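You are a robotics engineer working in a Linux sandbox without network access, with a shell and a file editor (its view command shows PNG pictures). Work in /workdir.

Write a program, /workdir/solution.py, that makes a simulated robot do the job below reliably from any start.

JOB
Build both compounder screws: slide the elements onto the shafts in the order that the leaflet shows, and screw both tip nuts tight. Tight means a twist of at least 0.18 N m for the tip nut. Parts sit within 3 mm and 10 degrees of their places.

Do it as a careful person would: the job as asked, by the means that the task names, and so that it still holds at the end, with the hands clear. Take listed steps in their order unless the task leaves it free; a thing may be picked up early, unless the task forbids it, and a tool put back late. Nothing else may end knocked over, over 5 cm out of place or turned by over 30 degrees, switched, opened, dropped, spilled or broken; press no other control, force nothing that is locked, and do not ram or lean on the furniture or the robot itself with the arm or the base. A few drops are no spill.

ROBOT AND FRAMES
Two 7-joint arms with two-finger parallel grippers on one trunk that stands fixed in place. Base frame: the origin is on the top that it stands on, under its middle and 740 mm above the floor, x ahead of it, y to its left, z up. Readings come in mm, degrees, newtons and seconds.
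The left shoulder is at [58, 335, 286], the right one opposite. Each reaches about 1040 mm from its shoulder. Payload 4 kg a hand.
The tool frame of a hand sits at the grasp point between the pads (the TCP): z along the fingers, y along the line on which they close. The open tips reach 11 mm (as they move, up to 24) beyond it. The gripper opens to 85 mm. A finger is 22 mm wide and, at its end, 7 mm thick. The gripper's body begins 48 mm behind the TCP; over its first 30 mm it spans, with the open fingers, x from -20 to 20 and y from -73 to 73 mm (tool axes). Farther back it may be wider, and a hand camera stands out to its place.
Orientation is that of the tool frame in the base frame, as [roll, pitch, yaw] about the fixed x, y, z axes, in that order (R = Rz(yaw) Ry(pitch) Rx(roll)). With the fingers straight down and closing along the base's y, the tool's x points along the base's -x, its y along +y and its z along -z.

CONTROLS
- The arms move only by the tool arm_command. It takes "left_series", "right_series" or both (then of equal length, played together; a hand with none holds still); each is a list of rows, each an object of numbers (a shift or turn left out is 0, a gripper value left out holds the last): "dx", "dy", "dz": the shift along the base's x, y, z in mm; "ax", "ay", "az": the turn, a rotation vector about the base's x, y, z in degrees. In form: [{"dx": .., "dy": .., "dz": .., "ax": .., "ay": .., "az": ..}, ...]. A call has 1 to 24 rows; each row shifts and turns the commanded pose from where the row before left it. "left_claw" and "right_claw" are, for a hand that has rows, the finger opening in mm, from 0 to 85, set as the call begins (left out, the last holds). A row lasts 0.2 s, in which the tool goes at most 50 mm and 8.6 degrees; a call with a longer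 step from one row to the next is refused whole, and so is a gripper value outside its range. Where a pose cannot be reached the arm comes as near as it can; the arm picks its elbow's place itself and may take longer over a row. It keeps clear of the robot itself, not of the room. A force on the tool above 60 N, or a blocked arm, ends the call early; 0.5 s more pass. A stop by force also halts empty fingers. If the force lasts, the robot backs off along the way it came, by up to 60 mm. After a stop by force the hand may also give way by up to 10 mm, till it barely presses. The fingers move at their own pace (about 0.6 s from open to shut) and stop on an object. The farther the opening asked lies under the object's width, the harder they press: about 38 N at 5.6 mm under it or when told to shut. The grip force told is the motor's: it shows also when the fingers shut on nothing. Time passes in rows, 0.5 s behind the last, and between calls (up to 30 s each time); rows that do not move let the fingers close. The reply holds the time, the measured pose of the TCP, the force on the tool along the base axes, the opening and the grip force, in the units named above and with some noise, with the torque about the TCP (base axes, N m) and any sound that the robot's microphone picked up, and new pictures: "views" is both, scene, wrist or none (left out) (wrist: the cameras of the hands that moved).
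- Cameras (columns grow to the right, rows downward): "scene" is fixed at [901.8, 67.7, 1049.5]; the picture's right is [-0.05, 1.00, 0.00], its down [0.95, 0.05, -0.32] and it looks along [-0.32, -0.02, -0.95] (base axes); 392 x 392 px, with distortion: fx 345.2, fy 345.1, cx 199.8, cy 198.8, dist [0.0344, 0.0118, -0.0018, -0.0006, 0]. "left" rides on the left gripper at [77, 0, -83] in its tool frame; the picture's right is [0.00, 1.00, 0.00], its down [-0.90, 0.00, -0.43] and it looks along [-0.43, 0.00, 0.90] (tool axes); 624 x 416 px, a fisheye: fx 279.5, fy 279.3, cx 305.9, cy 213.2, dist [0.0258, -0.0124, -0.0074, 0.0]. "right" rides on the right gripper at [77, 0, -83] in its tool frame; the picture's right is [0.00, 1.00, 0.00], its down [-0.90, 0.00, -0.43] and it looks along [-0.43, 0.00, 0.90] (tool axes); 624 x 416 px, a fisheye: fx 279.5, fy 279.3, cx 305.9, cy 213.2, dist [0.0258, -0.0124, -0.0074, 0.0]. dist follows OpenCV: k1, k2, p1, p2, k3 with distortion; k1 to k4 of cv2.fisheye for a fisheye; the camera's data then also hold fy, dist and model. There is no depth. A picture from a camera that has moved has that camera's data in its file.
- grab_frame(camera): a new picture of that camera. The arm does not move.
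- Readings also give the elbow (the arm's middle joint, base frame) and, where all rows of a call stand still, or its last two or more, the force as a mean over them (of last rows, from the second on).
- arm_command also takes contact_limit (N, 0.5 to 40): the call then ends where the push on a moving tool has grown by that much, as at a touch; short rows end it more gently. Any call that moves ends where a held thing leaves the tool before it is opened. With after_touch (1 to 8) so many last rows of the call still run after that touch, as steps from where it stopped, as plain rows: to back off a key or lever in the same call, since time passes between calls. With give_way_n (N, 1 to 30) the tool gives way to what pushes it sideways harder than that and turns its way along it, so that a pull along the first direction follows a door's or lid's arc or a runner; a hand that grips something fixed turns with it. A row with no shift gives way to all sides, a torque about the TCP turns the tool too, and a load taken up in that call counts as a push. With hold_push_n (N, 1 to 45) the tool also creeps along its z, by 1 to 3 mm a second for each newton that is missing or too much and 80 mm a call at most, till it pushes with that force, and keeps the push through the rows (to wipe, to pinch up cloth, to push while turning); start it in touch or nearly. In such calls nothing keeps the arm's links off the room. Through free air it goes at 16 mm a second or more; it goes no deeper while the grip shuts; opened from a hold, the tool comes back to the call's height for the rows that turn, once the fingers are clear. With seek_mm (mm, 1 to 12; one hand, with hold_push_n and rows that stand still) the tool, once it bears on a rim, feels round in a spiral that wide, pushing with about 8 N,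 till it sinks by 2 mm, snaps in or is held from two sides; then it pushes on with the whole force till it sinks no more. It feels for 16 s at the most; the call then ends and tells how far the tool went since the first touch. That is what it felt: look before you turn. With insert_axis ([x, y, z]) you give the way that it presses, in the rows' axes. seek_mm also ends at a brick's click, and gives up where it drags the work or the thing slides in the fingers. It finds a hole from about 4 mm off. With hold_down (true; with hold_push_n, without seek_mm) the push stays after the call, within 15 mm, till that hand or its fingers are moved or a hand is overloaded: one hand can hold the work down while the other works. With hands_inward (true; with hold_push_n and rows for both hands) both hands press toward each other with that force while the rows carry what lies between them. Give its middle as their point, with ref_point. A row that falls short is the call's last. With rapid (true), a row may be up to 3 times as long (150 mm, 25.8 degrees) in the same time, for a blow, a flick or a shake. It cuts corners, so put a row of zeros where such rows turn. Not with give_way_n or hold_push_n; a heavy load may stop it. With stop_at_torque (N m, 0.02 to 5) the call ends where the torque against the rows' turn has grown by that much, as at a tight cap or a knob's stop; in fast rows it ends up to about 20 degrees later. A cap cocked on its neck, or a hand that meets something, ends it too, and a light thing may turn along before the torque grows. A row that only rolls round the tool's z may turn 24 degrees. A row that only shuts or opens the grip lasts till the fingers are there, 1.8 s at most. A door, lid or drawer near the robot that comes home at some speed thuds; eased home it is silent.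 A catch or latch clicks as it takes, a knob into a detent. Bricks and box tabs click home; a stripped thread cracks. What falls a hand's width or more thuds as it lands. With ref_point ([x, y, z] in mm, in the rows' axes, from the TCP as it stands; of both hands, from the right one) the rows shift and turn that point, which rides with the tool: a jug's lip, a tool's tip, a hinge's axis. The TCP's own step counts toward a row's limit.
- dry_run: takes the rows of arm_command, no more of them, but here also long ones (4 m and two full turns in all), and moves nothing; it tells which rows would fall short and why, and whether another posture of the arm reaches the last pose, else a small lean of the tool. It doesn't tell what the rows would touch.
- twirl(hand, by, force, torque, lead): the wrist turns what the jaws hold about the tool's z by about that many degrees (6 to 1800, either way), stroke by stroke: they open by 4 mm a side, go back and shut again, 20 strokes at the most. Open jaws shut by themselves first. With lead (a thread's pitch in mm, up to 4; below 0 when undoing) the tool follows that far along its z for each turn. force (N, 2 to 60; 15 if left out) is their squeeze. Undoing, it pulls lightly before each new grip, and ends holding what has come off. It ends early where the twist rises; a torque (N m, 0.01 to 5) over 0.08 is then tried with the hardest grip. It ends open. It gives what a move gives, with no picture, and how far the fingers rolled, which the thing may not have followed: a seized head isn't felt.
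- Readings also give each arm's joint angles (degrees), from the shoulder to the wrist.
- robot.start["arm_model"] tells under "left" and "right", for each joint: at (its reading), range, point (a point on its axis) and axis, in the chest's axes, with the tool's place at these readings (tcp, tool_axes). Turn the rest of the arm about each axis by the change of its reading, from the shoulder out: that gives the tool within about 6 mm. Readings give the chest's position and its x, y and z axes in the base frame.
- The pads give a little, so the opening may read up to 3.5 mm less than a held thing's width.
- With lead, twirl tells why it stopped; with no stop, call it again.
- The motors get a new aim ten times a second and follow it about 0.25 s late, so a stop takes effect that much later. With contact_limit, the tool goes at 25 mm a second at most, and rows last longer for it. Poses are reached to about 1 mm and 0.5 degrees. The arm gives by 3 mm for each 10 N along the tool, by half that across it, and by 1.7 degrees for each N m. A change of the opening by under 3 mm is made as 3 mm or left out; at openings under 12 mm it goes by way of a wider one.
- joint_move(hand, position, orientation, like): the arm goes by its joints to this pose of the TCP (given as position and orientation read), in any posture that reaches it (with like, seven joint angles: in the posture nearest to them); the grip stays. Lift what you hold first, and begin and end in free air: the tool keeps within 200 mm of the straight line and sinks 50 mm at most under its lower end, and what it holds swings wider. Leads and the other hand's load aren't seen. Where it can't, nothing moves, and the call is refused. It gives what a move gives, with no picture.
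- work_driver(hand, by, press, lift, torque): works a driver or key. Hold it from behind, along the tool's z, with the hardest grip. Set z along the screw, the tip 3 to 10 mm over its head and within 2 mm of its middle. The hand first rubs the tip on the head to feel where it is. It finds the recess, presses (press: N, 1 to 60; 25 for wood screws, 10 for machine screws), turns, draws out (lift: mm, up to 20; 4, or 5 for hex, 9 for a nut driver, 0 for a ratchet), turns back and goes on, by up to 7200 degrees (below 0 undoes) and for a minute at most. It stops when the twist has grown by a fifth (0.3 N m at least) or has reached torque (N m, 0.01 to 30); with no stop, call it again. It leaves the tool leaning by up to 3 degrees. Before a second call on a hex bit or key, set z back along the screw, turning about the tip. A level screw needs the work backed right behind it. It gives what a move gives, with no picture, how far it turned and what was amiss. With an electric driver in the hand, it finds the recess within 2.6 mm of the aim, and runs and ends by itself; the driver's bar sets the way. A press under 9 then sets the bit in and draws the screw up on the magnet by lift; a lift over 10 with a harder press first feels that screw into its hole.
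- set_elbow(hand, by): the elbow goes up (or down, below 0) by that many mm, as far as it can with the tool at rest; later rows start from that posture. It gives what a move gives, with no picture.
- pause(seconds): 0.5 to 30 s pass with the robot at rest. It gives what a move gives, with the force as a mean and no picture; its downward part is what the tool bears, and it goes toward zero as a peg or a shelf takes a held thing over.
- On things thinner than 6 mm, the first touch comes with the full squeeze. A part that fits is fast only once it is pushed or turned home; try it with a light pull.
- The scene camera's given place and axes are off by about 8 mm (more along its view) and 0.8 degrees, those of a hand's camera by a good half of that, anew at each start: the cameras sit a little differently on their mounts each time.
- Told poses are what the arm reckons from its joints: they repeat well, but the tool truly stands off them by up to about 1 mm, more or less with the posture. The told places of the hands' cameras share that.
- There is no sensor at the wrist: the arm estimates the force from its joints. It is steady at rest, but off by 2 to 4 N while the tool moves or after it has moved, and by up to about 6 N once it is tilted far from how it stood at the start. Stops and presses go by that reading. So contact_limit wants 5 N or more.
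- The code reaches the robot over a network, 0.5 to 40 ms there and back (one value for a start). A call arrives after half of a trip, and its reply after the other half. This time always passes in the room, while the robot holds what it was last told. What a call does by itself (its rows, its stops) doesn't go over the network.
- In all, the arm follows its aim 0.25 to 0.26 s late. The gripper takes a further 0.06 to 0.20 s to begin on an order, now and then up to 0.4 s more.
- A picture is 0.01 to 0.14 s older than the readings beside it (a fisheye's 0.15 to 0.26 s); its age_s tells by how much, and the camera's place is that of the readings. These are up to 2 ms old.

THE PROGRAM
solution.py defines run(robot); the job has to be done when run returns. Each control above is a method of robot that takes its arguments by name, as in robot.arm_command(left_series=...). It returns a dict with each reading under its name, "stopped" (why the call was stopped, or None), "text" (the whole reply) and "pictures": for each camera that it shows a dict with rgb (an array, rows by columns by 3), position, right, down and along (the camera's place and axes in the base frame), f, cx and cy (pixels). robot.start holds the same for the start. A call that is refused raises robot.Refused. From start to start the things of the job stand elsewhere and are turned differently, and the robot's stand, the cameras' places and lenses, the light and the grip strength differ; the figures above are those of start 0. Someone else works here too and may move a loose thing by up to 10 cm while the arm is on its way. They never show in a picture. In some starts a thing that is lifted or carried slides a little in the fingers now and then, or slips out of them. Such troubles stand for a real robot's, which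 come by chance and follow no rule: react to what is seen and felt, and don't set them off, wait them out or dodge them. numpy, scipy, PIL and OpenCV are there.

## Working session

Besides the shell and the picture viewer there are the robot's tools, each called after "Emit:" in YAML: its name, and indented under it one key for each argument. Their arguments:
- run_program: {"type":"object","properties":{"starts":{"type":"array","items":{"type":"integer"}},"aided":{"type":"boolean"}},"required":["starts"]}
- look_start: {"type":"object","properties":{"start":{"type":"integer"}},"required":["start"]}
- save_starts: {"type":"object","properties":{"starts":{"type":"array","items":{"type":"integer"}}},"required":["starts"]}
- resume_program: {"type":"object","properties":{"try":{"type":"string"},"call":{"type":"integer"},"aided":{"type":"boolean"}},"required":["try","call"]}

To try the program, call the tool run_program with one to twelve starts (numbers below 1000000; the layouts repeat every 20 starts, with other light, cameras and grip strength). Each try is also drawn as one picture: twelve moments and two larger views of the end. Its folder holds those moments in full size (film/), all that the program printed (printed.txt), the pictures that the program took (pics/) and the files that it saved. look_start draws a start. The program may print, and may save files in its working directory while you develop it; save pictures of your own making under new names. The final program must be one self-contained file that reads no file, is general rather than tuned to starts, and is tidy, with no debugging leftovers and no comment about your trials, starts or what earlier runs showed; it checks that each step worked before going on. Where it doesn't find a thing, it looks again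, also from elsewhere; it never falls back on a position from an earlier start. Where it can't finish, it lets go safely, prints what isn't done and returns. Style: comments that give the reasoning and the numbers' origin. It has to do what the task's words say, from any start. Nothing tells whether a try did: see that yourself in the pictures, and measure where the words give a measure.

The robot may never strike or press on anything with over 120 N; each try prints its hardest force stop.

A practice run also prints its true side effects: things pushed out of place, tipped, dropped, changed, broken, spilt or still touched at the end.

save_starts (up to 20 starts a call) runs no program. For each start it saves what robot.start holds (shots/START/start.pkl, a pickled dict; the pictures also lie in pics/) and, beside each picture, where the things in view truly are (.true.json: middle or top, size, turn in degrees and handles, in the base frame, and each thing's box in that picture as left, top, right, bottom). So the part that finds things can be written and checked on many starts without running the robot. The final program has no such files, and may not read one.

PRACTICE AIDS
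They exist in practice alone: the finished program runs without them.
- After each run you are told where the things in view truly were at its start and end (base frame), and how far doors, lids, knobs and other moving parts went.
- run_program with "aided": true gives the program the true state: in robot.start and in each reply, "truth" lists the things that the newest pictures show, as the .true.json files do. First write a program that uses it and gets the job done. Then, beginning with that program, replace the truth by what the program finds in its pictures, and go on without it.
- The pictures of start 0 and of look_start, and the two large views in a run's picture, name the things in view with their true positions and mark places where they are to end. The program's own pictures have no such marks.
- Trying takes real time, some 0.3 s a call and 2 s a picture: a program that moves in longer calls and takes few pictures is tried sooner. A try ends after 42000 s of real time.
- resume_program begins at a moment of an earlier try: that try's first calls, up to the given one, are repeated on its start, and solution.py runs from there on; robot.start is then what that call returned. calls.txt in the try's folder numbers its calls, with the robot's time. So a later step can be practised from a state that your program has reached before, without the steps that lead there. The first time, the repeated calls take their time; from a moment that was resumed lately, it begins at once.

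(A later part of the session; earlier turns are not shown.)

```bash
cd /workdir && cat src/30_arm.py src/40_lookout.py
```

```text
# ---------------------------------------------------------------- the bench and the arms

@dataclass(eq=False)
class Part:
    kind: str
    pose: np.ndarray                # the ground under it, and azimuth of its bore's long axis or of its lean
    score: float = 1.0              # how well it matched its outline
    lean: float = 0.0
    middle: float = None            # how high the middle of its body lies over the ground
    failures: int = 0

    def __post_init__(self):
        self.middle = self.middle if self.lean else BODY[self.kind] / 2
        self.radius = np.hypot(WIDTH[self.kind], HEIGHT[self.kind] * bool(self.lean)) / 2
        self.height = self.middle + self.radius if self.lean else HEIGHT[self.kind]

    @property
    def foot(self):
        return self.pose[:3]

    @property
    def sure(self):
        """A faint match may as well be a tipped part, even one of another kind."""
        return self.failures < 2 and self.score >= SURE_SCORE[self.kind]


class Bench:
    """What is known of the things on the bench, and how far a point is from them."""

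    def __init__(self):
        self.stand = None           # middle of the plate, azimuth of its length
        self.leaflet = None         # middle of its bottom edge, azimuth that it faces
        self.leaflet_doubt = 30.0   # how far off that may be
        self.trays = []
        self.area = None            # middle of the work area, azimuth of the bench's length
        self.parts = []             # the loose ones
        self.stacks = ([], [])      # the kinds on each shaft
        self.arms = []
        self.working = None         # the arm that is out of its parking place

    def shaft(self, index, height=0.0):
        return self.stand[:3] + heading(self.stand[3]) * SHAFT_OFFSET * (2 * index - 1) + UP * height

    def seat(self, index):
        """The height at which a shaft's next part is to sit."""
        return COLLAR_TOP + sum(HEIGHT[kind] for kind in self.stacks[index])

    def loose_count(self, kind):
        return 2 * ORDER.count(kind) - sum(stack.count(kind) for stack in self.stacks)

    def distance(self, points, ignore=()):
        """To the nearest thing; ignore lists the parts and shafts (by index) that the hand is to meet."""
        # Upright cylinders (x, y, radius, top): the trunk's post and the shoulders' columns first.
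        posts = [(0, 0, 55, 700)] + [(*arm.shoulder[:2], 55, arm.shoulder[2]) for arm in self.arms]
        posts += [(*part.foot[:2], part.radius, part.foot[2] + part.height)
                  for part in self.parts if part not in ignore]
        for index in range(2 if self.stand is not None else 0):
            if index not in ignore:
                posts += [(*self.shaft(index)[:2], *size) for size in ((18, self.seat(index)), (10, STUD_TOP))]
        x, y, radius, top = np.array(posts, points.dtype).T
        aside = np.hypot(points[..., :1] - x, points[..., 1:2] - y) - radius
        nearest = np.hypot(np.maximum(aside, 0), np.maximum(points[..., 2:] - top, 0)).min(-1)
        if self.area is not None:   # what stands beyond the bench's ends is given 100 mm of height
            inside = -beyond(points, self.area, (WORK_AREA[0] + 150, np.inf))
            nearest = np.minimum(nearest, np.hypot(inside.clip(0), (points[..., 2] - 100).clip(0)))
        return np.minimum(nearest, self.leaflet_distance(points))

    def floor(self, points):
        """The height of what a part would stand on at these points."""
        on_tray = np.any([beyond(points, tray, TRAY) < 0 for tray in self.trays], axis=0)
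        return np.where(beyond(points, self.stand, PLATE) < 0, PLATE[2], TRAY_FLOOR * on_tray)

    def ledge_distance(self, points):
        """To the nearest of the low things that a fingertip could land on: the rims and the plate."""
        gaps = [(abs(beyond(points, tray, TRAY) + TRAY_WALL / 2) - TRAY_WALL / 2, TRAY[2]) for tray in self.trays]
        gaps.append((beyond(points, self.stand, PLATE), PLATE[2]))
        return np.min([np.hypot(aside.clip(0), (points[..., 2] - top).clip(0)) for aside, top in gaps], axis=0)

    def leaflet_distance(self, points):
        if self.leaflet is None:
            return np.full(points.shape[:-1], np.inf)
        offset, front = points - self.leaflet[:3], heading(self.leaflet[3])
        across = np.cross(UP, front)
        offset = offset - np.clip(offset @ across, -LEAFLET[0] / 2, LEAFLET[0] / 2)[..., None] * across
        ridge = UP * LEAFLET[2] - front * LEAFLET_LEAN
        gaps = []
        for foot in (np.zeros(3), -front * LEAFLET[1]):     # the tent's two sheets
            slope = ridge - foot
            share = np.clip((offset - foot) @ slope / (slope @ slope), 0, 1)
            gaps.append(np.linalg.norm(offset - foot - share[..., None] * slope, axis=-1))
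        return np.minimum(*gaps) - self.leaflet_doubt


def beyond(points, pose, size):
    """How far points lie outside the rectangle of a thing; below 0 inside."""
    offset = abs((points - pose[:3]) @ heading(pose[3] + np.array([0, 90])).T)
    return (offset - np.array(size[:2]) / 2).max(-1)


def hand_spheres(opening, loaded):
    """Spheres (x, y, z, radius; tool frame) round the hand. The first nine may go near the bench."""
    half = opening / 2
    low = [(x, s * (half + out), z, r) for s in (-1, 1)
           for x, out, z, r in ((-6, 3.5, 15, 7), (6, 3.5, 15, 7), (-5, 6, 0, 9), (5, 6, 0, 9))]
    low.append((0, 0, 12, 26) if loaded else low[0])
    links = [(0, s * y, z, r) for s in (-1, 1)
             for y, z, r in ((half + 10, -18, 14), (half + 20, -40, 20), (46, -66, 27))]
    cameras = [(86, 0, -95, 30), (55, 0, -175, 48)]
    wrist = [(0, 0, -72, 25)] + [(0, 0, -z, 48) for z in range(110, 320, 50)]
    return np.array(low + links + cameras + wrist, float)


class Arm:
    """One arm: its readings, its kinematics, and moves that keep clear of the bench's things."""

    LINK_RADIUS = 62.0              # the links are about 50 mm in radius; the rest is margin
    ROW_SHIFT, ROW_TURN = 40.0, 8.0  # a little under the limits of a row

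    def __init__(self, robot, bench, side):
        self.robot, self.bench, self.side = robot, bench, side
        self.reply = robot.start
        self.model = {k: np.array(v) for k, v in robot.start["arm_model"][side].items()}
        self.chest = np.array(robot.start["chest position"])
        point = self.model["point"]
        self.shoulder = self.chest + [*point[0, :2], point[1, 2]]
        ends = np.vstack([point[1::2], self.model["tcp"]])
        self.upper, self.fore, self.reach = np.linalg.norm(np.diff(ends, axis=0), axis=1)
        self.aim = self.measured()  # rows count from the commanded pose, which no reading gives
        self.mount = np.zeros(6)    # the camera's offset from its told place: shift, turn (tool frame)
        self.parking = np.array([450, 540, 350, 30, 0]) * np.sign(self.shoulder[1]) ** np.array([0, 1, 0, 1, 0])
        self.held = None            # the Grasp by which it holds a part
        self.random = np.random.default_rng(0)

    # Readings

    def read(self, name):
        return np.array(self.reply[f"{self.side}_{name}"], float)

    def measured(self):
        axes = Rotation.from_euler("xyz", self.read("orientation"), degrees=True).as_matrix()
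        return self.read("position"), axes

    @property
    def pose(self):
        position, axes = self.aim
        azimuth = np.degrees(np.arctan2(axes[0, 1], -axes[1, 1]))
        return np.array([*position, azimuth, np.degrees(np.arctan2(axes[2, 0], -axes[2, 2]))])

    @property
    def opening(self):
        return float(self.read("gripper_width"))

    def call(self, control, **arguments):
        reply = getattr(self.robot, control)(**arguments)
        for arm in self.bench.arms:
            arm.reply = reply
        if control != "arm_command" or reply["stopped"]:
            self.aim = self.measured()
        if self.held and (self.opening < self.held.width - 5 or "left the tool" in str(reply["stopped"])):
            self.held, self.aim = None, self.measured()
            raise Lost("the part slipped out of the fingers", self.pose[:3])
        return reply

    # Kinematics

    def chain(self, joints):
        """TCP, tool axes, and each joint's point and axis at these joint angles."""
        turn, shift, points, axes = np.eye(3), self.chest, [], []
        for point, axis, angle in zip(self.model["point"], unit(self.model["axis"]),
                                      joints - self.model["at"]):
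            points.append(turn @ point + shift)
            axes.append(turn @ axis)
            turn = turn @ turn_matrix(axis * angle)
            shift = points[-1] - turn @ point
        return (turn @ self.model["tcp"] + shift, turn @ self.model["tool_axes"].T,
                np.array(points), np.array(axes))

    def predict(self, poses):
        """Elbows, wrists and degrees to spare along rows: the arm moves its joints the least."""
        joints, elbows, wrists, spare = self.read("joint angles"), [], [], []
        for pose in poses:
            for _ in range(3):
                tcp, turn, points, axes = self.chain(joints)
                error = np.r_[(pose[:3] - tcp) / 1000,
                              Rotation.from_matrix(tool_axes(pose) @ turn.T).as_rotvec()]
                rates = np.hstack([np.cross(axes, tcp - points) / 1000, axes])
                step = rates @ np.linalg.solve(rates.T @ rates + 1e-4 * np.eye(6), error)
                joints = joints + np.degrees(step)
            elbows.append(points[3])
            wrists.append(points[5])
            low, high = self.model["range"].T
            spare.append(np.minimum(joints - low, high - joints).min())
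        return np.array(elbows), np.array(wrists), np.array(spare)

    def posture(self, poses):
        """Elbows, wrists and degrees to spare at these poses, with the elbow straight up."""
        axes = tool_axes(poses)
        wrist = poses[:, :3] - self.reach * axes[..., 2]
        span = np.linalg.norm(wrist - self.shoulder, axis=1)
        line = unit(wrist - self.shoulder)
        hinge = unit(np.cross(UP, line))
        cosine = (span ** 2 - self.upper ** 2 - self.fore ** 2) / (2 * self.upper * self.fore)
        bend = np.degrees(np.arccos(np.clip(cosine, -1, 1)))
        along = np.minimum((span ** 2 + self.upper ** 2 - self.fore ** 2) / (2 * span), self.upper)
        rise = np.sqrt(self.upper ** 2 - along ** 2)
        elbow = self.shoulder + line * along[:, None] + np.cross(line, hinge) * rise[:, None]
        forearm = unit(wrist - elbow)
        pivot = unit(np.cross(forearm, axes[..., 2]))
        swing, nod, roll = (np.degrees(np.arccos(np.clip((a * b).sum(1), -1, 1))) for a, b in
                            ((pivot, hinge), (forearm, axes[..., 2]), (pivot, -axes[..., 1])))
        lean = np.degrees(np.arccos(line[:, 2]) - np.arctan2(rise, along))
        # Besides the joints' ends, singular postures are shunned: an upright upper arm, a straight elbow or wrist.
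        end = self.model["range"][:, 1]
        spare = np.min([2 * (lean - 8), bend - 15, end[3] - 4 - bend, 140 - swing, nod - 15, end[5] - 5 - nod,
                        end[6] - 12 - roll], axis=0)
        return elbow, wrist, spare

    def link_points(self, elbow, wrist):
        """Points along the upper arm and the forearm."""
        share = np.linspace(0, 1, 9)[:, None]
        upper = self.shoulder + share[2:] * (elbow - self.shoulder)[:, None]
        return np.concatenate([upper, elbow[:, None] + share[2::2] * (wrist - elbow)[:, None]], 1)

    def clearance(self, poses, elbow, wrist, opening, loaded, ignore=()):
        """The least gap at each pose between this arm and the things, the bench or the parked arm."""
        spheres = hand_spheres(opening, loaded)
        hand = poses[:, None, :3] + np.einsum("nij,kj->nki", tool_axes(poses), spheres[:, :3])
        links = self.link_points(elbow, wrist)
        other = next(arm for arm in self.bench.arms if arm is not self)
        elbow, wrist, _ = other.posture(other.parking[None])
        body = np.vstack([other.link_points(elbow, wrist)[0, ::2], np.linspace(wrist[0], other.parking[:3], 5)])
        mine = np.concatenate([hand[:, -8:], links[:, ::2], poses[:, None, :3]], 1)
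        between = np.linalg.norm(mine[:, :, None] - body, axis=-1).min((1, 2))
        return np.min([(self.bench.distance(hand, ignore) - spheres[:, 3]).min(1),
                       (hand[:, 9:, 2] - spheres[9:, 3]).min(1) - TRAY[2],
                       self.bench.leaflet_distance(links).min(1) - self.LINK_RADIUS,
                       between - 160], axis=0)   # two hands' half widths, cameras included

    def strain(self, poses, opening, loaded=False, ignore=()):
        """A cost that grows near joint ends and obstacles; infinite where a pose can't be taken."""
        elbow, wrist, spare = self.posture(poses)
        cost = np.full(len(poses), np.inf)
        able = spare > 0
        gap = self.clearance(poses[able], elbow[able], wrist[able], opening, loaded, ignore)
        cost[able] = np.where(gap > 2, np.exp(-spare[able] / 12) + 2 * np.exp(-gap / 8), np.inf)
        return cost

    # Moves

    def steps(self, corners, shift=ROW_SHIFT):
        """Poses, one a row, along straight legs through the corners."""
        poses = []
        for a, b in zip(corners, corners[1:]):
            count = max(np.linalg.norm(b[:3] - a[:3]) / shift,
                        np.linalg.norm(b[3:] - a[3:]) / self.ROW_TURN, 1)
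            poses += list(np.linspace(a, b, int(np.ceil(count)) + 1)[1:])
        return np.array(poses)

    def route(self, goal, opening, ignore):
        """Corners of a free way to the goal: straight if it can be, else over random corners."""
        def margins(poses):
            elbow, wrist, spare = self.posture(poses)
            if spare.min() < -15:
                return np.array([spare.min(), 0.0])
            gap = self.clearance(poses, elbow, wrist, opening, self.held is not None, ignore)
            return np.array([spare.min(), gap.min()])

        start = self.pose
        # A way can't keep more room than its own ends have.
        needed = np.minimum([0, 15], margins(np.array([start, goal])) - 1)
        turn = wrap(goal[3] - start[3])
        ways = []
        for attempt in range(1500):
            end = np.array(goal, float)
            end[3] = start[3] + turn - (attempt % 2) * np.copysign(360, turn)
            corners = [start, end]
            if attempt > 1:
                spread = min(attempt / 300, 1.5)
                shares = np.sort(self.random.uniform(-0.3, 1.3, (2, 1)).clip(0, 1), axis=0)
                via = start + shares * (end - start)
                via += self.random.normal(size=(2, 5)) * [90, 90, 0, 25, 12] * spread
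                via[:, 2] += self.random.uniform(0, 1, 2) * np.maximum(370 - via[:, 2], 0)
                via[:, 4] = via[:, 4].clip(-40, 65)
                corners = [start, *via, end]
            if (margins(self.steps(corners, shift=15)) >= needed).all():
< truncated lines 288-374 >
....posture(poses)
        planned = self.clearance(poses, high, wrist, opening, loaded, ignore)
        good = (gap > np.minimum(planned - 4, 20)) & (spare > 4) & (elbow[:, 2] > high[:, 2] - 70)
        return int(np.cumprod(good).sum())

    def line(self, goal, speed=120.0, **options):
        """Goes straight to a pose nearby at speed (mm/s); returns whether it got there."""
        start, goal = self.pose, np.array(goal, float)
        goal[3] = start[3] + wrap(goal[3] - start[3])
        return self.follow(self.steps([start, goal], shift=speed * 0.2), **options)

    def rise(self, height):
        """Straight up, till the TCP is at least that high."""
        if self.pose[2] < height:
            self.line(raised(self.pose, height - self.pose[2]))

    def follow(self, poses, **options):
        return all(self.play(poses[i:i + 24], **options) for i in range(0, len(poses), 24))

    def grip(self, opening):
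        self.call("arm_command", **{f"{self.side}_series": [{"dx": 0}],
                                    f"{self.side}_claw": float(opening)})
        return self.opening

    def look(self):
        """A picture from the hand, once it has settled: pictures lag the readings by up to 0.26 s."""
        reply = self.call("arm_command", **{f"{self.side}_series": [{"dx": 0}]}, views="wrist")
        return View(reply["pictures"][self.side], self.measured(), self.mount, self.opening)

    def look_round(self, target, distance, count, slant=(0, 30)):
        """Up to count views of the target from so far and so many degrees aslant: easy ones, and unlike."""
        azimuth, side = self.random.uniform(0, 360, (2, 6000))
        angle = np.radians(self.random.uniform(*slant, (6000, 1)))
        back = heading(side) * np.sin(angle) + UP * np.cos(angle)
        poses = pose_with(CAMERA_PLACE, target + back * distance, azimuth, self.random.uniform(-20, 50, 6000))
        # The free middle of the picture lies 12 degrees from the tool's z, toward the fingers.
        sight = np.einsum("nij,ni->nj", tool_axes(poses), -back) @ [-0.21, 0, 0.98]
        usable = (sight > np.cos(np.radians(18))) & (poses[:, 2] > 80)
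        poses, back = poses[usable], back[usable]
        cost = self.strain(poses, WIDE_OPEN) + abs(poses[:, 4] - 10) / 150
        chosen = []
        while len(chosen) < count and np.isfinite(cost).any():
            best = np.argmin(cost)
            chosen.append(poses[best])
            cost += 2 * np.exp(-(wrap(poses[:, 3] - poses[best, 3]) / 45) ** 2) + back @ back[best]
        # In the order of the last joint's angle, which is 0 with the camera facing away from the shoulder.
        chosen.sort(key=lambda pose: wrap(pose[3] - bearing(target - self.shoulder)))
        views = []
        for pose in chosen:
            with contextlib.suppress(Setback):
                self.travel(pose, WIDE_OPEN)
                views.append(self.look())
        return views


# ---------------------------------------------------------------- keeping track of the things

class Lookout:
    """Finds the things, and keeps the bench's picture of them up to date."""

    def __init__(self, robot, bench):
        self.robot, self.bench = robot, bench
        self.dismissed = []         # parts that a close look did not bear out
        self.inspected = []         # spots that turned out to hold no part

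    def overviews(self):
        """Views of the whole bench: the scene camera's, and the hands' if more are asked for."""
        yield View(self.robot.grab_frame(camera="scene")["pictures"]["scene"])
        for (x, y), arm in itertools.product(((450, 150), (600, 300), (330, 250)), self.bench.arms):
            with contextlib.suppress(Setback):
                arm.travel(np.array([x, np.copysign(y, arm.shoulder[1]), CLEAR_HEIGHT, 0, 15]))
                yield arm.look()

    def find_large_things(self):
        """The stand, the leaflet and the trays, to 30 mm. The least scores are 3/4 of a faint one's."""
        bench, middle = self.bench, (500, 0, 0, 0)
        for view in self.overviews():
            if bench.stand is None:
                pose, score = PLATE_OUTLINE.fit([view], middle, (400, 600, 0, 95), 20)
                bench.stand = pose if score > 0.18 else None
            if bench.leaflet is None:
                pose, _ = PANEL_OUTLINE.fit([view], middle, (450, 650, 0, 185), 20)
                pose, score = SHEET_OUTLINE.fit([view], pose, (30, 30, 0, 12), 6)
                bench.leaflet = pose if score > 0.25 else None
            if bench.stand is None or bench.leaflet is None:
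                continue
            # A tray lies to either side of the stand, as seen from the leaflet.
            for side in (-90, 90):
                guess = np.r_[bench.stand[:3] + heading(bench.leaflet[3] + side) * 350, 0]
                pose, score = TRAY_OUTLINE.fit([view], guess, (250, 250, 0, 50), 20)
                if score > 0.22 and len(bench.trays) < 2 and all(apart(pose, tray) > 250 for tray in bench.trays):
                    bench.trays.append(pose)
            if len(bench.trays) == 2:
                bench.area = np.r_[np.mean(bench.trays, 0)[:3], bearing(bench.trays[1] - bench.trays[0])]
                return
        raise Setback("the stand, the leaflet or a tray is not to be seen")

    def survey(self):
        """Each hand looks over the tray on its side, and its camera is calibrated on what it sees there."""
        bench = self.bench
        self.find_large_things()
        for arm, tray in zip(bench.arms, sorted(bench.trays, key=lambda tray: -tray[1])):
            high = arm.look_round(bench.stand[:3], 420, 1)
            self.follow_leaflet(high, 35, doubt=15.0)
            views = arm.look_round(tray[:3], 280, 5)
            if len(views) < 3:
                raise Setback(f"the {arm.side} hand can't look over its tray")
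            # The fingers give the camera's shift; the elements' bores, seen from all sides, its turn.
            sightings = [Sighting.of_fingers(views)]
            calibrate(arm.mount, sightings)
            feet, hue = self.hue_map(views, tray, 250)
            sightings += [Sighting.of_bore(views, foot) for foot in peaks(feet, hue, 0.5)[:9]]
            calibrate(arm.mount, sightings)
            self.follow_leaflet(high, 20, doubt=8.0)
            self.follow_stand(high + views)
            self.scan(views, tray, 280)

    def follow_leaflet(self, views, span, doubt):
        if views and doubt < self.bench.leaflet_doubt:
            pose, score = SHEET_OUTLINE.fit(views, self.bench.leaflet, (span, span, 0, 5), 4)
            if score > 0.23:
                self.bench.leaflet, self.bench.leaflet_doubt = pose, doubt

    def follow_stand(self, views):
        """Returns whether the plate was found: where it was, or else as far off as someone may push it."""
        # Farther off it takes a better match, since the bench's edge looks like one side of the plate.
        for span, step, least in (((25, 25, 0, 8), 3, 0.15), ((120, 120, 0, 35), 8, 0.3)):
            pose, score = PLATE_OUTLINE.fit(views, self.bench.stand, span, step)
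            if score > least:
                self.bench.stand = pose
                return True
        return False

    def follow_trays(self, views, spot, searches):
        """Refits the trays near a spot, by the first of the searches (span, step) that finds the rim."""
        for tray in self.bench.trays:
            for span, step in searches if beyond(spot[:3], tray, TRAY) < 120 else ():
                # A tray is nearly square, so from afar its length and its width can be mistaken.
                pose, score = max((RIM_OUTLINE.fit(views, tray + [0, 0, 0, turn], span, step)
                                   for turn in ((0, 90) if len(views) > 2 else (0,))), key=lambda fit: fit[1])
                if score > 0.3:
                    tray[:] = pose
                    break

    def hue_map(self, views, spot, reach):
        """A grid of the places round a spot where a part could stand, and how odd the hue is over each."""
        bench, steps = self.bench, np.arange(-reach, reach)
        feet = (lattice(steps, steps, [0]) + [*spot[:2], 0]).reshape(2 * reach, -1, 3).astype(np.float32)
        feet[..., 2] = bench.floor(feet)
        tent = bench.leaflet - np.r_[heading(bench.leaflet[3]) * LEAFLET[1], 0]
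        free = ((bench.distance(feet, bench.parts) > 8) & (beyond(feet, bench.area, WORK_AREA) < 0)
                & (beyond(feet, tent, (2 * LEAFLET[1], LEAFLET[0])) > 0))
        return feet, odd_hue(views, feet + np.float32(UP * 15)) * free

    def scan(self, views, spot, reach):
        """Enters the upright parts that the views show round a spot."""
        bench = self.bench
        self.follow_trays(views, spot, (((40, 40, 0, 4), 2.5), ((110, 110, 0, 25), 5)))
        feet, hue = self.hue_map(views, spot, reach)
        free = (hue > 0.3) & ((bench.ledge_distance(feet) > 11) | (feet[..., 2] == PLATE[2]))
        found = [Part(kind, pose, score) for score, kind, pose in upright_parts(views, feet, free)]
        for part in found:
            part.failures = max((old.failures for old in bench.parts + self.dismissed
                                 if old.kind == part.kind and apart(old.pose, part.pose) < 10), default=0)
        kept = [old for old in bench.parts if all(apart(old.pose, part.pose) > 25 for part in found)]
        # The kit has only so many of each kind: the likeliest ones are kept.
        ranked = sorted(kept + found, key=lambda part: -part.score / (1 + part.failures))
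        bench.parts = [part for kind in HEIGHT
                       for part in [part for part in ranked if part.kind == kind][:bench.loose_count(kind) + 1]]

    def sites(self):
        """Spots from which, taken together, the hands see all of the bench round the trays and the stand."""
        bench = self.bench
        yield from (tray[:3] for tray in bench.trays)
        for turn in (45, 225, 135, 315):
            for thing in (bench.stand, *bench.trays):
                yield thing[:3] + heading(bench.leaflet[3] + turn) * 160

    def seek(self, kind, spot=None):
        """Looks for a missing part of that kind: round the spot first, then farther and farther off."""
        def found():
            sure = [part for part in bench.parts if part.kind == kind and part.sure]
            return (len(sure) >= bench.loose_count(kind)
                    or any(all(apart(part.pose, old.pose) > 15 for old in known) for part in sure))

        bench, sites = self.bench, list(self.sites())
        if spot is not None:
            sites, self.inspected = [spot * [1, 1, 0]] + sorted(sites, key=lambda site: apart(site, spot)), []
        known = [part for part in bench.parts if part.kind == kind and part.sure]
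        for site in sites:
            views = self.look_at(site, 270, 4, (0, 30))
            if len(views) < 2:
                continue
            self.scan(views, site, 200)
            if found() or any(self.inspect(kind, foot) for foot in self.suspects(views, kind, site)):
                return

    def look_at(self, target, distance, count, slant):
        """Views by the nearer hand, and by the other one too if that can't get all round the target."""
        views = []
        for arm in sorted(self.bench.arms, key=lambda arm: apart(arm.shoulder, target)):
            if len(views) < count - 1:
                views += arm.look_round(target, distance, count - len(views), slant)
        return views

    def taken(self, spot):
        """Whether a known part or a shaft leaves no room for a part at this spot."""
        things = [part.foot for part in self.bench.parts if part.sure] + [self.bench.shaft(i) for i in (0, 1)]
        return any(apart(spot, thing) < 24 for thing in things)

    def suspects(self, views, kind, spot):
        """The two likeliest places round a spot for a tipped part: patches of its colour with edges in them."""
        rated = [(any_pose(views, kind, foot)[1] + min(stands_out(views, kind, foot), 0.15), foot)
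                 for foot in peaks(*self.hue_map(views, spot, 200), 0.4)
                 if all(apart(foot, old) > 12 for old in self.inspected) and not self.taken(foot)
                 and has_colour(views, kind, np.r_[foot, 0], 20)]
        rated.sort(key=lambda one: apart(one[1], spot) / 2500 - one[0])
        return [foot for rating, foot in rated if rating > 0.15][:2]

    def inspect(self, wanted, foot):
        """Looks aslant from all sides, so as to see a tipped part's ends; returns whether it is of the wanted kind."""
        bench = self.bench
        bench.parts = [part for part in bench.parts if part.kind != wanted or apart(part.foot, foot) > 20]
        self.inspected.append(foot)
        views = self.look_at(foot + UP * 15, 190, 6, (25, 45))
        if len(views) < 2:
            return False
        fits = {kind: any_pose(views, kind, foot) for kind in HEIGHT
                if kind == wanted or bench.loose_count(kind) and has_colour(views, kind, np.r_[foot, 0], 20)}
        kind = max(fits, key=lambda kind: fits[kind][1] + 0.015 * (kind == wanted))
        pose, score = fits[kind]
        if score < (0.14 if kind == "nut" else 0.17) or self.taken(pose):     # a little under a faint part's
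            return False
        self.inspected.pop()
        ground, upright = float(bench.floor(pose[:3])), abs(pose[4]) < 7
        bench.parts = [part for part in bench.parts if apart(part.foot, pose) > 20]
        bench.parts.append(Part(kind, np.r_[pose[:2], ground, pose[3] + upright * pose[5]],
                                max(score, SURE_SCORE[kind]), 0.0 if upright else pose[4], pose[2] - ground))
        return kind == wanted

    def check(self, part, views, span):
        """Refines a part's pose from close views, each of which has to show it there."""
        outline, span = PART_OUTLINE[part.kind], np.array(span) * [1, 1, 1, part.kind != "nut"]
        pose, score = outline.fit(views, part.pose, span, 1.2)
        if any(outline.fit([view], pose, (1.2, 1.2, 0, 2), 0.6)[1] < 0.75 * LEAST_SCORE[part.kind] for view in views):
            self.dismiss(part)
        if part.kind != "nut":
            # Two views give the top's height, which tells the kinds apart whatever the light.
            if len(views) > 1 and any(PART_OUTLINE[kind].fit(views, pose, (4, 4, 0, 5), 1.2)[1] > 1.03 * score
                                      for kind in HEIGHT if kind != part.kind):
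                self.dismiss(part)
            # A screw's lower flights mislead as to the turn of its top; the bore's flats don't.
            pose[3] = np.mean([BORE_OUTLINE[part.kind].fit([view], pose, (1, 1, 0, 8), 0.4)[0][3] for view in views])
        part.pose = pose

    def dismiss(self, part):
        self.bench.parts.remove(part)
        self.dismissed.append(part)
        raise Lost(f"the {part.kind} part is not where it was seen", part.foot)
```

```bash
cd /workdir && head -c 29000 src/50_build.py
```

```text
# ---------------------------------------------------------------- the job

SQUEEZE = 8.0                       # an opening this far under a part's width gives the full grip
GAPE = 12.0                         # and this far over it leaves 6 mm to either side
LEAST_LIFT = 3.5                    # the fingertips stay so high over the ground
CARRY_HEIGHT = 62.0                 # a part's foot this high passes well over the other parts
TILTS = np.arange(-35.0, 61, 5)     # beyond these the camera or the wrist comes too near the bench


def grasp_point(tilt, lift):
    """Where a part's foot lies in the tool frame when the fingers' lowest edge is lift above it.

    Upright pads take the part in their middle; the more they tilt, the nearer to that edge.
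    """
    cos, sin = np.cos(np.radians(tilt)), abs(np.sin(np.radians(tilt)))
    inset = np.maximum(2, FINGER_HALF - abs(tilt) / 4.5)
    x = (inset * cos - lift * sin - FINGER_HALF) * np.copysign(1, tilt)
    return np.stack([x, 0 * x, FINGER_TIP + inset * sin + lift * cos], -1)


def sight_pose(target, point, above, azimuth, tilt):
    """Pose(s) with a point of the tool so high above a target that the camera sees from nearly overhead."""
    poses = pose_with(point, target + UP * above, azimuth, tilt)
    camera = poses[..., :3] + tool_axes(poses) @ CAMERA_PLACE - target
    # Straight down lies well inside the picture, and clear of the fingers, at tilts of -6 to 20 degrees.
    ahead = camera[..., 2] * np.tan(np.radians(np.clip(tilt, -6, 20) - tilt))
    poses[..., :3] += heading(azimuth) * (ahead - (camera * heading(azimuth)).sum(-1))[..., None]
    return poses


def grip_span(part, twist):
    """How much room a part takes between the jaws, as a cylinder whose axis may lean toward them."""
    toward = abs(np.sin(np.radians(part.lean)) * np.sin(np.radians(twist)))
    return HEIGHT[part.kind] * toward + WIDTH[part.kind] * np.sqrt(1 - toward ** 2)


def lean_cost(part, twist, tilting):
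    """Grows with the lean that a held part keeps when the hand tilts; under 45 degrees it falls upright."""
    lean = part.lean - tilting * np.cos(np.radians(twist if part.lean else 0 * twist))
    # An element is the same either way up.
    return (wrap(lean, 360 if part.kind == "nut" else 180) / (20 if part.lean else 0.1)) ** 2


@dataclass
class Grasp:
    arm: Arm
    part: Part
    twist: float                    # the hand's azimuth less the part's turn
    tilt: float
    lift: float
    shaft: int = None               # None if the part first has to be stood in a better place
    flip: float = 0.0               # the part's turn on the shaft, less the stand's

    @property
    def point(self):
        return grasp_point(self.tilt, self.lift)

    @property
    def span(self):
        return float(grip_span(self.part, self.twist))

    @property
    def width(self):
        """The least that the jaws may close to, since they turn a tipped part that they take askew."""
        return float(grip_span(self.part, np.array([np.floor(self.twist / 90), np.ceil(self.twist / 90)]) * 90).min())

    def at(self, foot, turn):
        """The hand's pose with the part's foot there, and the part turned that way."""
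        return pose_with(self.point, foot, turn + self.twist, self.tilt)


class Builder:
    def __init__(self, robot):
        self.robot, self.bench = robot, Bench()
        self.bench.arms = [Arm(robot, self.bench, side) for side in ("left", "right")]
        self.lookout = Lookout(robot, self.bench)
        self.tight = [False, False]

    def build(self):
        bench = self.bench
        for arm in bench.arms:
            arm.wake()
        for arm in bench.arms:
            arm.park()
        self.lookout.survey()
        for level, kind in enumerate(ORDER):
            for attempt in itertools.count():
                shafts = [index for index, stack in enumerate(bench.stacks) if len(stack) == level]
                if not shafts:
                    break
                if attempt == 24:
                    raise Setback(f"too many tries with a {kind} part")
                self.attempt(kind, shafts)

    def attempt(self, kind, shafts):
        """One go at getting a part of that kind onto one of the shafts, or nearer to that."""
        grasp = self.choose(kind, shafts)
        if grasp is None or grasp.part.failures > 1:
            self.lookout.seek(kind, grasp and grasp.part.foot)
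            grasp = self.choose(kind, shafts)
        if grasp is None:
            raise Setback(f"no {kind} part is to be found within reach")
        try:
            grasp = self.pick(grasp, shafts)
            if grasp.shaft is None:
                self.set_down(grasp)
                return
            stud = self.thread(grasp, self.carry(grasp))
            if kind == "nut":
                self.let_go(grasp.arm, grasp.width)
                self.tighten(grasp.shaft, stud)
            else:
                self.slide_on(grasp, stud)
        except Setback as setback:
            print(f"Trying again: {setback}.")
            grasp.part.failures += 1
            self.recover(grasp, setback)

    def recover(self, grasp, setback):
        """Empties the hand, and finds the part again."""
        bench, shaft = self.bench, grasp.shaft
        spot = setback.spot if isinstance(setback, Lost) else None
        try:
            self.withdraw(bench.working)
            if spot is not None and shaft is not None and apart(spot, bench.shaft(shaft)) < 30:
                with contextlib.suppress(Setback):      # it may have fallen onto the stud
                    if grasp.part.kind == "nut":
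                        self.tighten(shaft, bench.shaft(shaft, STUD_TOP))
                    else:
                        self.search_shaft(grasp.part.kind, shaft)
                    spot = None
            if bench.working.held:
                self.set_down(bench.working.held)
        except Lost as lost:
            spot = lost.spot
        self.withdraw(bench.working)
        if spot is not None:
            self.lookout.seek(grasp.part.kind, spot)

    def withdraw(self, arm):
        """Straight up, from a shaft or from among the parts."""
        on_shaft = self.bench.stand is not None and any(apart(arm.pose, self.bench.shaft(i)) < 30 for i in (0, 1))
        arm.rise(STUD_TOP + 65 if on_shaft else CARRY_HEIGHT + 26)

    # Choosing a grasp

    def choose(self, kind, shafts):
        choices = [self.best_grasp(arm, part, shafts)
                   for arm in self.bench.arms for part in self.bench.parts if part.kind == kind]
        cost, grasp = min(choices, key=lambda choice: choice[0], default=(np.inf, None))
        return grasp if np.isfinite(cost) else None

    def best_grasp(self, arm, part, shafts):
        """The cost and the Grasp that suit both the part's place and a shaft best."""
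        bench, opening = self.bench, WIDTH[part.kind] + GAPE
        # The fingertips stay just above the ground, or else above a tray's rim or the plate.
        lifts = np.maximum([0, TRAY[2] + 2, PLATE[2] + 2] - part.foot[2], LEAST_LIFT)
        twist, tilt, lift = lattice(np.arange(0, 360, 10), TILTS if part.lean else TILTS[1::2], lifts).T
        azimuth, point = part.pose[3] + twist, grasp_point(tilt, lift)
        poses = pose_with(point, part.foot, azimuth, tilt)
        bite = part.middle + BODY[part.kind] / 2 * abs(np.cos(np.radians(part.lean))) - lift
        # A tipped part is best taken square across; a nut's cone gives no hold at all.
        askew = abs(np.sin(np.radians(twist if part.kind == "nut" else 2 * twist))) * bool(part.lean)
        cost = (sum(arm.strain(raised(poses, by), opening, ignore=[part]) for by in (0, CARRY_HEIGHT))
                + self.ledge_cost(poses, grip_span(part, twist))
                + lean_cost(part, twist, TILTS[:, None] - tilt).min(0) + 40 * askew
                + np.where(bite > 1.5, 12 * np.exp(-bite / 4), np.inf) + np.maximum(tilt / 60, -tilt / 15)
                + abs(wrap(azimuth - arm.pose[3])) / 400 + (arm is not bench.working)
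                + apart(part.foot, arm.shoulder) / 500 - 2 * part.score / LEAST_SCORE[part.kind]
                + part.failures * arm.random.uniform(3, 6, len(poses)))     # after a failure, try it another way
        choices = [(cost + 10, None, 0.0)]
        cost += arm.strain(sight_pose(part.foot + UP * part.height, point, 40, azimuth, tilt), opening, ignore=[part])
        flips = () if part.lean else range(0, 360, 90 if part.kind == "nut" else 180)
        for shaft, flip in itertools.product(shafts, flips):
            turned = twist + bench.stand[3] + flip
            sight = sight_pose(bench.shaft(shaft, STUD_TOP), point, 30, turned, tilt)
            # The way is best short, and not over the nook behind the shafts, where a part is hard to get back.
            behind = (bench.stand[:3] - sight[:, :3]) @ heading(bench.leaflet[3])
            total = cost + (apart(sight, part.foot) + behind) / 150
            for there in (sight, pose_with(point, bench.shaft(shaft, STUD_TOP + 40), turned, tilt),
                          pose_with(point, bench.shaft(shaft, self.release_height(shaft)), turned, tilt)):
                able = np.isfinite(total)
                total[able] += arm.strain(there[able], opening, True, [shaft])
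            choices.append((total, shaft, flip))
        total, shaft, flip = min(choices, key=lambda choice: choice[0].min())
        best = np.argmin(total)
        return total[best], Grasp(arm, part, twist[best], tilt[best], lift[best], shaft, flip)

    def ledge_cost(self, poses, widths):
        """Grows as the fingertips, open or closing, come near a rim: pinched with a part, a tray comes along."""
        edges = [(x, 0) for x in np.linspace(-FINGER_HALF, FINGER_HALF, 7)]
        edges += itertools.product((-FINGER_HALF, FINGER_HALF), (4, 8, 12))
        tips = np.array([(x, side * y, FINGER_TIP - back) for x, back in edges for side in (-1, 1)
                         for y in np.linspace(0.1, GAPE / 2 + 8, 6)])
        tips = tips + np.sign(tips) * [0, 0.5, 0] * widths[:, None, None]
        gap = self.bench.ledge_distance(poses[:, None, :3] + tips @ tool_axes(poses).swapaxes(1, 2)).min(1)
        return np.where(gap > 1.8, 3 * np.exp(-gap / 2), np.inf)

    def release_height(self, shaft):
        """How low the hand takes an element: to its seat, or till the palm is 8 mm from the stud."""
        return max(self.bench.seat(shaft) + 0.5, STUD_TOP + 8 + PALM - FINGER_TIP - LEAST_LIFT)

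    def easiest(self, cost_of):
        """The arm and the index of the least of the costs that each arm has for some choices."""
        costs = np.array([cost_of(arm) + 2 * (arm is not self.bench.working) for arm in self.bench.arms])
        if not np.isfinite(costs.min()):
            raise Setback("no hand can get at the shaft")
        index, best = np.unravel_index(np.argmin(costs), costs.shape)
        return self.bench.arms[index], best

    # Handling a part

    def pick(self, grasp, shafts):
        arm, part = grasp.arm, grasp.part
        views = []
        if grasp.shaft is not None:
            grasp, views = self.take_aim(grasp, shafts)
        arm.travel(grasp.at(part.foot + UP * (part.height + 12), part.pose[3]), grasp.span + GAPE, ignore=[part])
        if not part.lean:           # a last look, since it may have been moved meanwhile
            azimuth = part.pose[3] + grasp.twist
            self.lookout.check(part, views + [arm.look()], (1.5, 1.5, 0, 5) if views else (5, 5, 0, 90))
            grasp = replace(grasp, twist=azimuth - part.pose[3])
        if not self.close_on(arm, grasp.at(part.foot, part.pose[3]), grasp.width,
                             grasp.span - grasp.width + 3 if part.lean else 1.3):
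            self.lookout.dismiss(part)
        self.bench.parts.remove(part)
        arm.held = grasp
        arm.line(raised(arm.pose, CARRY_HEIGHT - part.foot[2]))
        return grasp

    def take_aim(self, grasp, shafts):
        """Looks at an upright part from overhead; returns the Grasp that suits what it sees, and the views."""
        arm, part, lookout = grasp.arm, grasp.part, self.lookout
        arm.travel(sight_pose(part.foot + UP * part.height, grasp.point, 40, part.pose[3] + grasp.twist, grasp.tilt),
                   grasp.width + GAPE)
        views = [arm.look()]
        lookout.follow_trays(views, part.foot, [((8, 8, 0, 3), 1.5)])
        lookout.check(part, views, (12, 12, 0, 90))
        cost, grasp = self.best_grasp(arm, part, shafts)
        if not np.isfinite(cost):
            raise Setback(f"there is no room for the fingers at the {part.kind} part")
        return grasp, views

    @staticmethod
    def close_on(arm, pose, width, tolerance):
        """Goes down gently and grips; if it meets something or the width is wrong, it opens again."""
        opening = arm.opening
        arm.line(pose, 25, contact_limit=8)
        # The pads give by about 0.4 mm.
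        if arm.pose[2] < pose[2] + 2 and -min(tolerance, 3) < arm.grip(width - SQUEEZE) + 0.4 - width < tolerance:
            return True
        arm.grip(opening)
        return False

    def let_go(self, arm, width):
        arm.held = None
        arm.grip(width + GAPE)
        self.withdraw(arm)

    def set_down(self, grasp):
        """Stands the held part on a tray, where there is room and where it is easy to take again."""
        arm, part, bench = grasp.arm, grasp.part, self.bench
        self.withdraw(arm)
        inside = lattice(np.linspace(-92, 92, 9), np.linspace(-85, 85, 9), [TRAY_FLOOR])
        spots = np.vstack([place(inside, tray) for tray in bench.trays])
        cost = (20 * np.exp(-bench.distance(spots) / 15) + ((apart(spots, arm.shoulder) - 470) / 150) ** 2
                + apart(spots, arm.pose) / 300)
        index, azimuth, tilt = lattice(np.argsort(cost)[:24], np.arange(0, 360, 15),
                                       TILTS if part.lean else [grasp.tilt]).T
        spots, middle = spots[index.astype(int)], grasp_point(grasp.tilt, grasp.lift - part.middle)
        poses = pose_with(middle, spots + UP * BODY[part.kind] / 2, azimuth, tilt)
        cost = (cost[index.astype(int)] + lean_cost(part, grasp.twist, tilt - grasp.tilt)
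                + sum(arm.strain(raised(poses, by), grasp.span + GAPE, True) for by in (5, CARRY_HEIGHT))
                + (abs(wrap(azimuth - arm.pose[3])) + abs(tilt - grasp.tilt)) / 300)
        best = np.argmin(cost)
        if not np.isfinite(cost[best]):
            raise Setback("there is no free place on the trays")
        arm.travel(raised(poses[best], CARRY_HEIGHT))
        arm.line(raised(poses[best], 35))
        if not arm.line(raised(poses[best], -1), 15, contact_limit=6):
            arm.line(raised(arm.pose, 1))
        self.let_go(arm, grasp.span)
        if part.lean:
            self.lookout.seek(part.kind, spots[best])
        else:
            part.pose = np.r_[spots[best], azimuth[best] - grasp.twist]
            bench.parts.append(part)

    def carry(self, grasp):
        """Takes the part to its shaft, and returns where the camera sees the top of the stud."""
        arm, bench = grasp.arm, self.bench
        for _ in range(3):
            stud, turn = bench.shaft(grasp.shaft, STUD_TOP), bench.stand[3] + grasp.flip
            arm.travel(sight_pose(stud, grasp.point, 30, turn + grasp.twist, grasp.tilt))
            views = [arm.look()]
            if self.lookout.follow_stand(views) and apart(bench.shaft(grasp.shaft), stud) < 10:
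                guess = np.r_[bench.shaft(grasp.shaft), 0]
                pose, score = STUD_OUTLINE.fit(views, guess, (2.4, 2.4, 0, 0), 0.6)
                return (pose if score > 0.2 else guess)[:3] + UP * STUD_TOP
        raise Setback("the stand is not where it was seen")

    def thread(self, grasp, stud):
        """Lowers the bore over the stud, feeling round it if need be; returns where it went on."""
        def sink_at(offset):
            top = grasp.at(stud + offset, turn)
            if apart(top, arm.pose) > 0.8 or arm.pose[2] < top[2] + 9:
                arm.line(raised(arm.pose, 7), 40)
                arm.line(raised(top, arm.pose[2] - top[2]))
            # A nut goes on by 4.5 mm before its thread bites; an element goes on freely by 17 mm.
            arm.line(raised(top, -6.5 if grasp.part.kind == "nut" else -9), 8, contact_limit=6)
            return top[2] - arm.pose[2]

        arm, turn = grasp.arm, self.bench.stand[3] + grasp.flip
        arm.travel(grasp.at(stud + UP * 14, turn), ignore=[grasp.shaft])
        if sink_at(0) > 2.8:
            return stud
        # The part may have slid down in the fingers: a touch beside its bore tells how far.
        beside = min(sink_at(heading(arm.pose[3] + 90) * 7), 0)
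        for offset in np.c_[np.vstack([[0, 0], ring(1.3, 6), ring(2.6, 10)]), np.zeros(17)]:
            if sink_at(offset) > beside + 2.8:
                return stud + offset
        raise Setback(f"the {grasp.part.kind} part does not go over the stud")

    def slide_on(self, grasp, stud):
        """Slides an element down the shaft; below the hand's reach it runs home by its weight."""
        arm, width, turn = grasp.arm, grasp.width, self.bench.stand[3] + grasp.flip
        axis, top = stud * [1, 1, 0], self.bench.seat(grasp.shaft) + grasp.part.height
        low, keyed = axis + UP * self.release_height(grasp.shaft), grasp.at(axis + UP * FLATS_TOP, turn)[2]
        arm.held = None             # on the shaft it can't get lost
        for _ in range(3):
            # The bore has about 3 degrees of play on the flats. One that hangs on them is turned to and fro.
            for wiggle in (0, 3, -3, 6, -6, 10, -10, 14, -14):
                pose = grasp.at(low, turn + wiggle)
                if wiggle:
                    arm.line(raised(arm.pose, 5), 25)
                    arm.line(raised(pose, arm.pose[2] - pose[2]))
                if any(arm.line(pose, 20, contact_limit=10) for _ in range(2)) or arm.pose[2] < keyed:
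                    break
            arm.grip(width + GAPE)
            # The fingers as a gauge: closed 2.5 mm above a seated element's top, they must meet nothing.
            arm.rise(grasp.at(axis + UP * (top + 2.5 - grasp.lift), turn)[2])
            if arm.grip(width - SQUEEZE) < width - SQUEEZE + 2:
                self.bench.stacks[grasp.shaft].append(grasp.part.kind)
                self.let_go(arm, width)
                return
        arm.held = grasp
        raise Setback(f"the {grasp.part.kind} element hangs on the shaft")

    def search_shaft(self, kind, shaft):
        """Feels for an element on a shaft: one that hangs on the stud is taken, one that slid home is placed."""
        bench, width = self.bench, WIDTH[kind]
        azimuth, tilt = lattice(np.arange(0, 360, 10), TILTS).T
        # Only a hand that leans away from the shaft gets down to the lowest seats.
        over, hung, home = (pose_with(grasp_point(tilt, LEAST_LIFT), bench.shaft(shaft, height), azimuth, tilt)
                            for height in (STUD_TOP + 45, STUD_FOOT, bench.seat(shaft) + HEIGHT[kind] - 16))
        arm, best = self.easiest(lambda arm: abs(tilt) / 60 + sum(arm.strain(poses, width + 2 * GAPE)
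                                                                  for poses in (over, hung, home)))
        arm.travel(over[best], width + 2 * GAPE)
        if self.close_on(arm, hung[best], width, 3):
            arm.held = Grasp(arm, Part(kind, np.r_[bench.shaft(shaft), 0]), azimuth[best], tilt[best], LEAST_LIFT)
        elif self.close_on(arm, home[best], width, 3):
            bench.stacks[shaft].append(kind)
            self.let_go(arm, width)
        else:
            raise Setback(f"the {kind} element is not on the shaft")

    def tighten(self, shaft, stud):
        """Takes the nut that stands on a stud along its axis, and screws it down."""
        width, opening = WIDTH["nut"], WIDTH["nut"] + GAPE
        foot, point, azimuth = stud - UP * NUT_ENTRY, grasp_point(0.0, 1.5), np.arange(0.0, 360, 10)
        poses, sights = pose_with(point, foot, azimuth, 0.0), sight_pose(foot, point, 45, azimuth, 0.0)
        arm, best = self.easiest(lambda arm: arm.strain(poses, opening, ignore=[shaft]) + arm.strain(sights, opening)
                                 + abs(wrap(azimuth - bearing(stud - arm.shoulder))) / 200)
        # At first a rising twist counts only near the thread's end; at a second go the nut may be there already.
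        for least_turns in (NUT_TURNS - 1.5, 0):
            arm.travel(sights[best], opening)
            seen, _ = PART_OUTLINE["nut"].fit([arm.look()], np.r_[foot, 0], (3, 3, 0, 0), 0.8)
            pose = pose_with(point, seen[:3], azimuth[best], 0.0)
            arm.travel(raised(pose, 40), ignore=[shaft])
            if not self.close_on(arm, pose, width, 1.3):
                raise Lost("the nut is not on the stud", stud)
            self.tight[shaft] = self.screw_down(arm, least_turns)
            self.let_go(arm, width)
            arm.unwind(arm.pose[:3])
            if self.tight[shaft]:
                break
        self.bench.stacks[shaft].append("nut")

    @staticmethod
    def screw_down(arm, least_turns):
        """Returns whether the twist rose to the torque asked for, after at least so many turns."""
        turns = 0.0
        for _ in range(6):
            reply = arm.call("twirl", hand=arm.side, by=900, force=20, torque=NUT_TORQUE, lead=NUT_PITCH)
            turns += reply.get("fingers rolled", 0) / 360
            if "torque asked" in str(reply["stopped"]) and turns >= least_turns:
                # A short last stroke covers the reading's error; a weak grip slips before it ends.
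                arm.call("twirl", hand=arm.side, by=40, force=20, torque=1.5 * NUT_TORQUE, lead=NUT_PITCH)
                return True
            if turns > NUT_TURNS + 1:       # any farther, the fingertips would come down on the stack
                break
        return False

    def finish(self):
        """Puts down what is held, takes the hands clear and tells what is left to do."""
        for arm in self.bench.arms:
            with contextlib.suppress(Setback, self.robot.Refused):
                if arm.held:
                    self.set_down(arm.held)
            with contextlib.suppress(Setback, self.robot.Refused):
                if arm.held:
                    arm.line(raised(arm.pose, FINGER_TIP - arm.pose[2]), 20, contact_limit=6)
                    arm.held = None
                    arm.grip(arm.opening + GAPE)
        with contextlib.suppress(Setback, self.robot.Refused):
            if self.bench.working:
                self.withdraw(self.bench.working)
                self.bench.working.park()
        for number, (stack, tight) in enumerate(zip(self.bench.stacks, self.tight), 1):
            rest = ORDER[len(stack):]
            state = f"it lacks {', '.join(rest)}" if rest else "its nut did not come tight"
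            print(f"Shaft {number}: " + ("built, nut tight." if tight else f"NOT done, {state}."))


def run(robot):
    builder = Builder(robot)
    try:
        builder.build()
    except (Setback, robot.Refused) as trouble:
        print(f"Giving up: {trouble}.")
    builder.finish()
```

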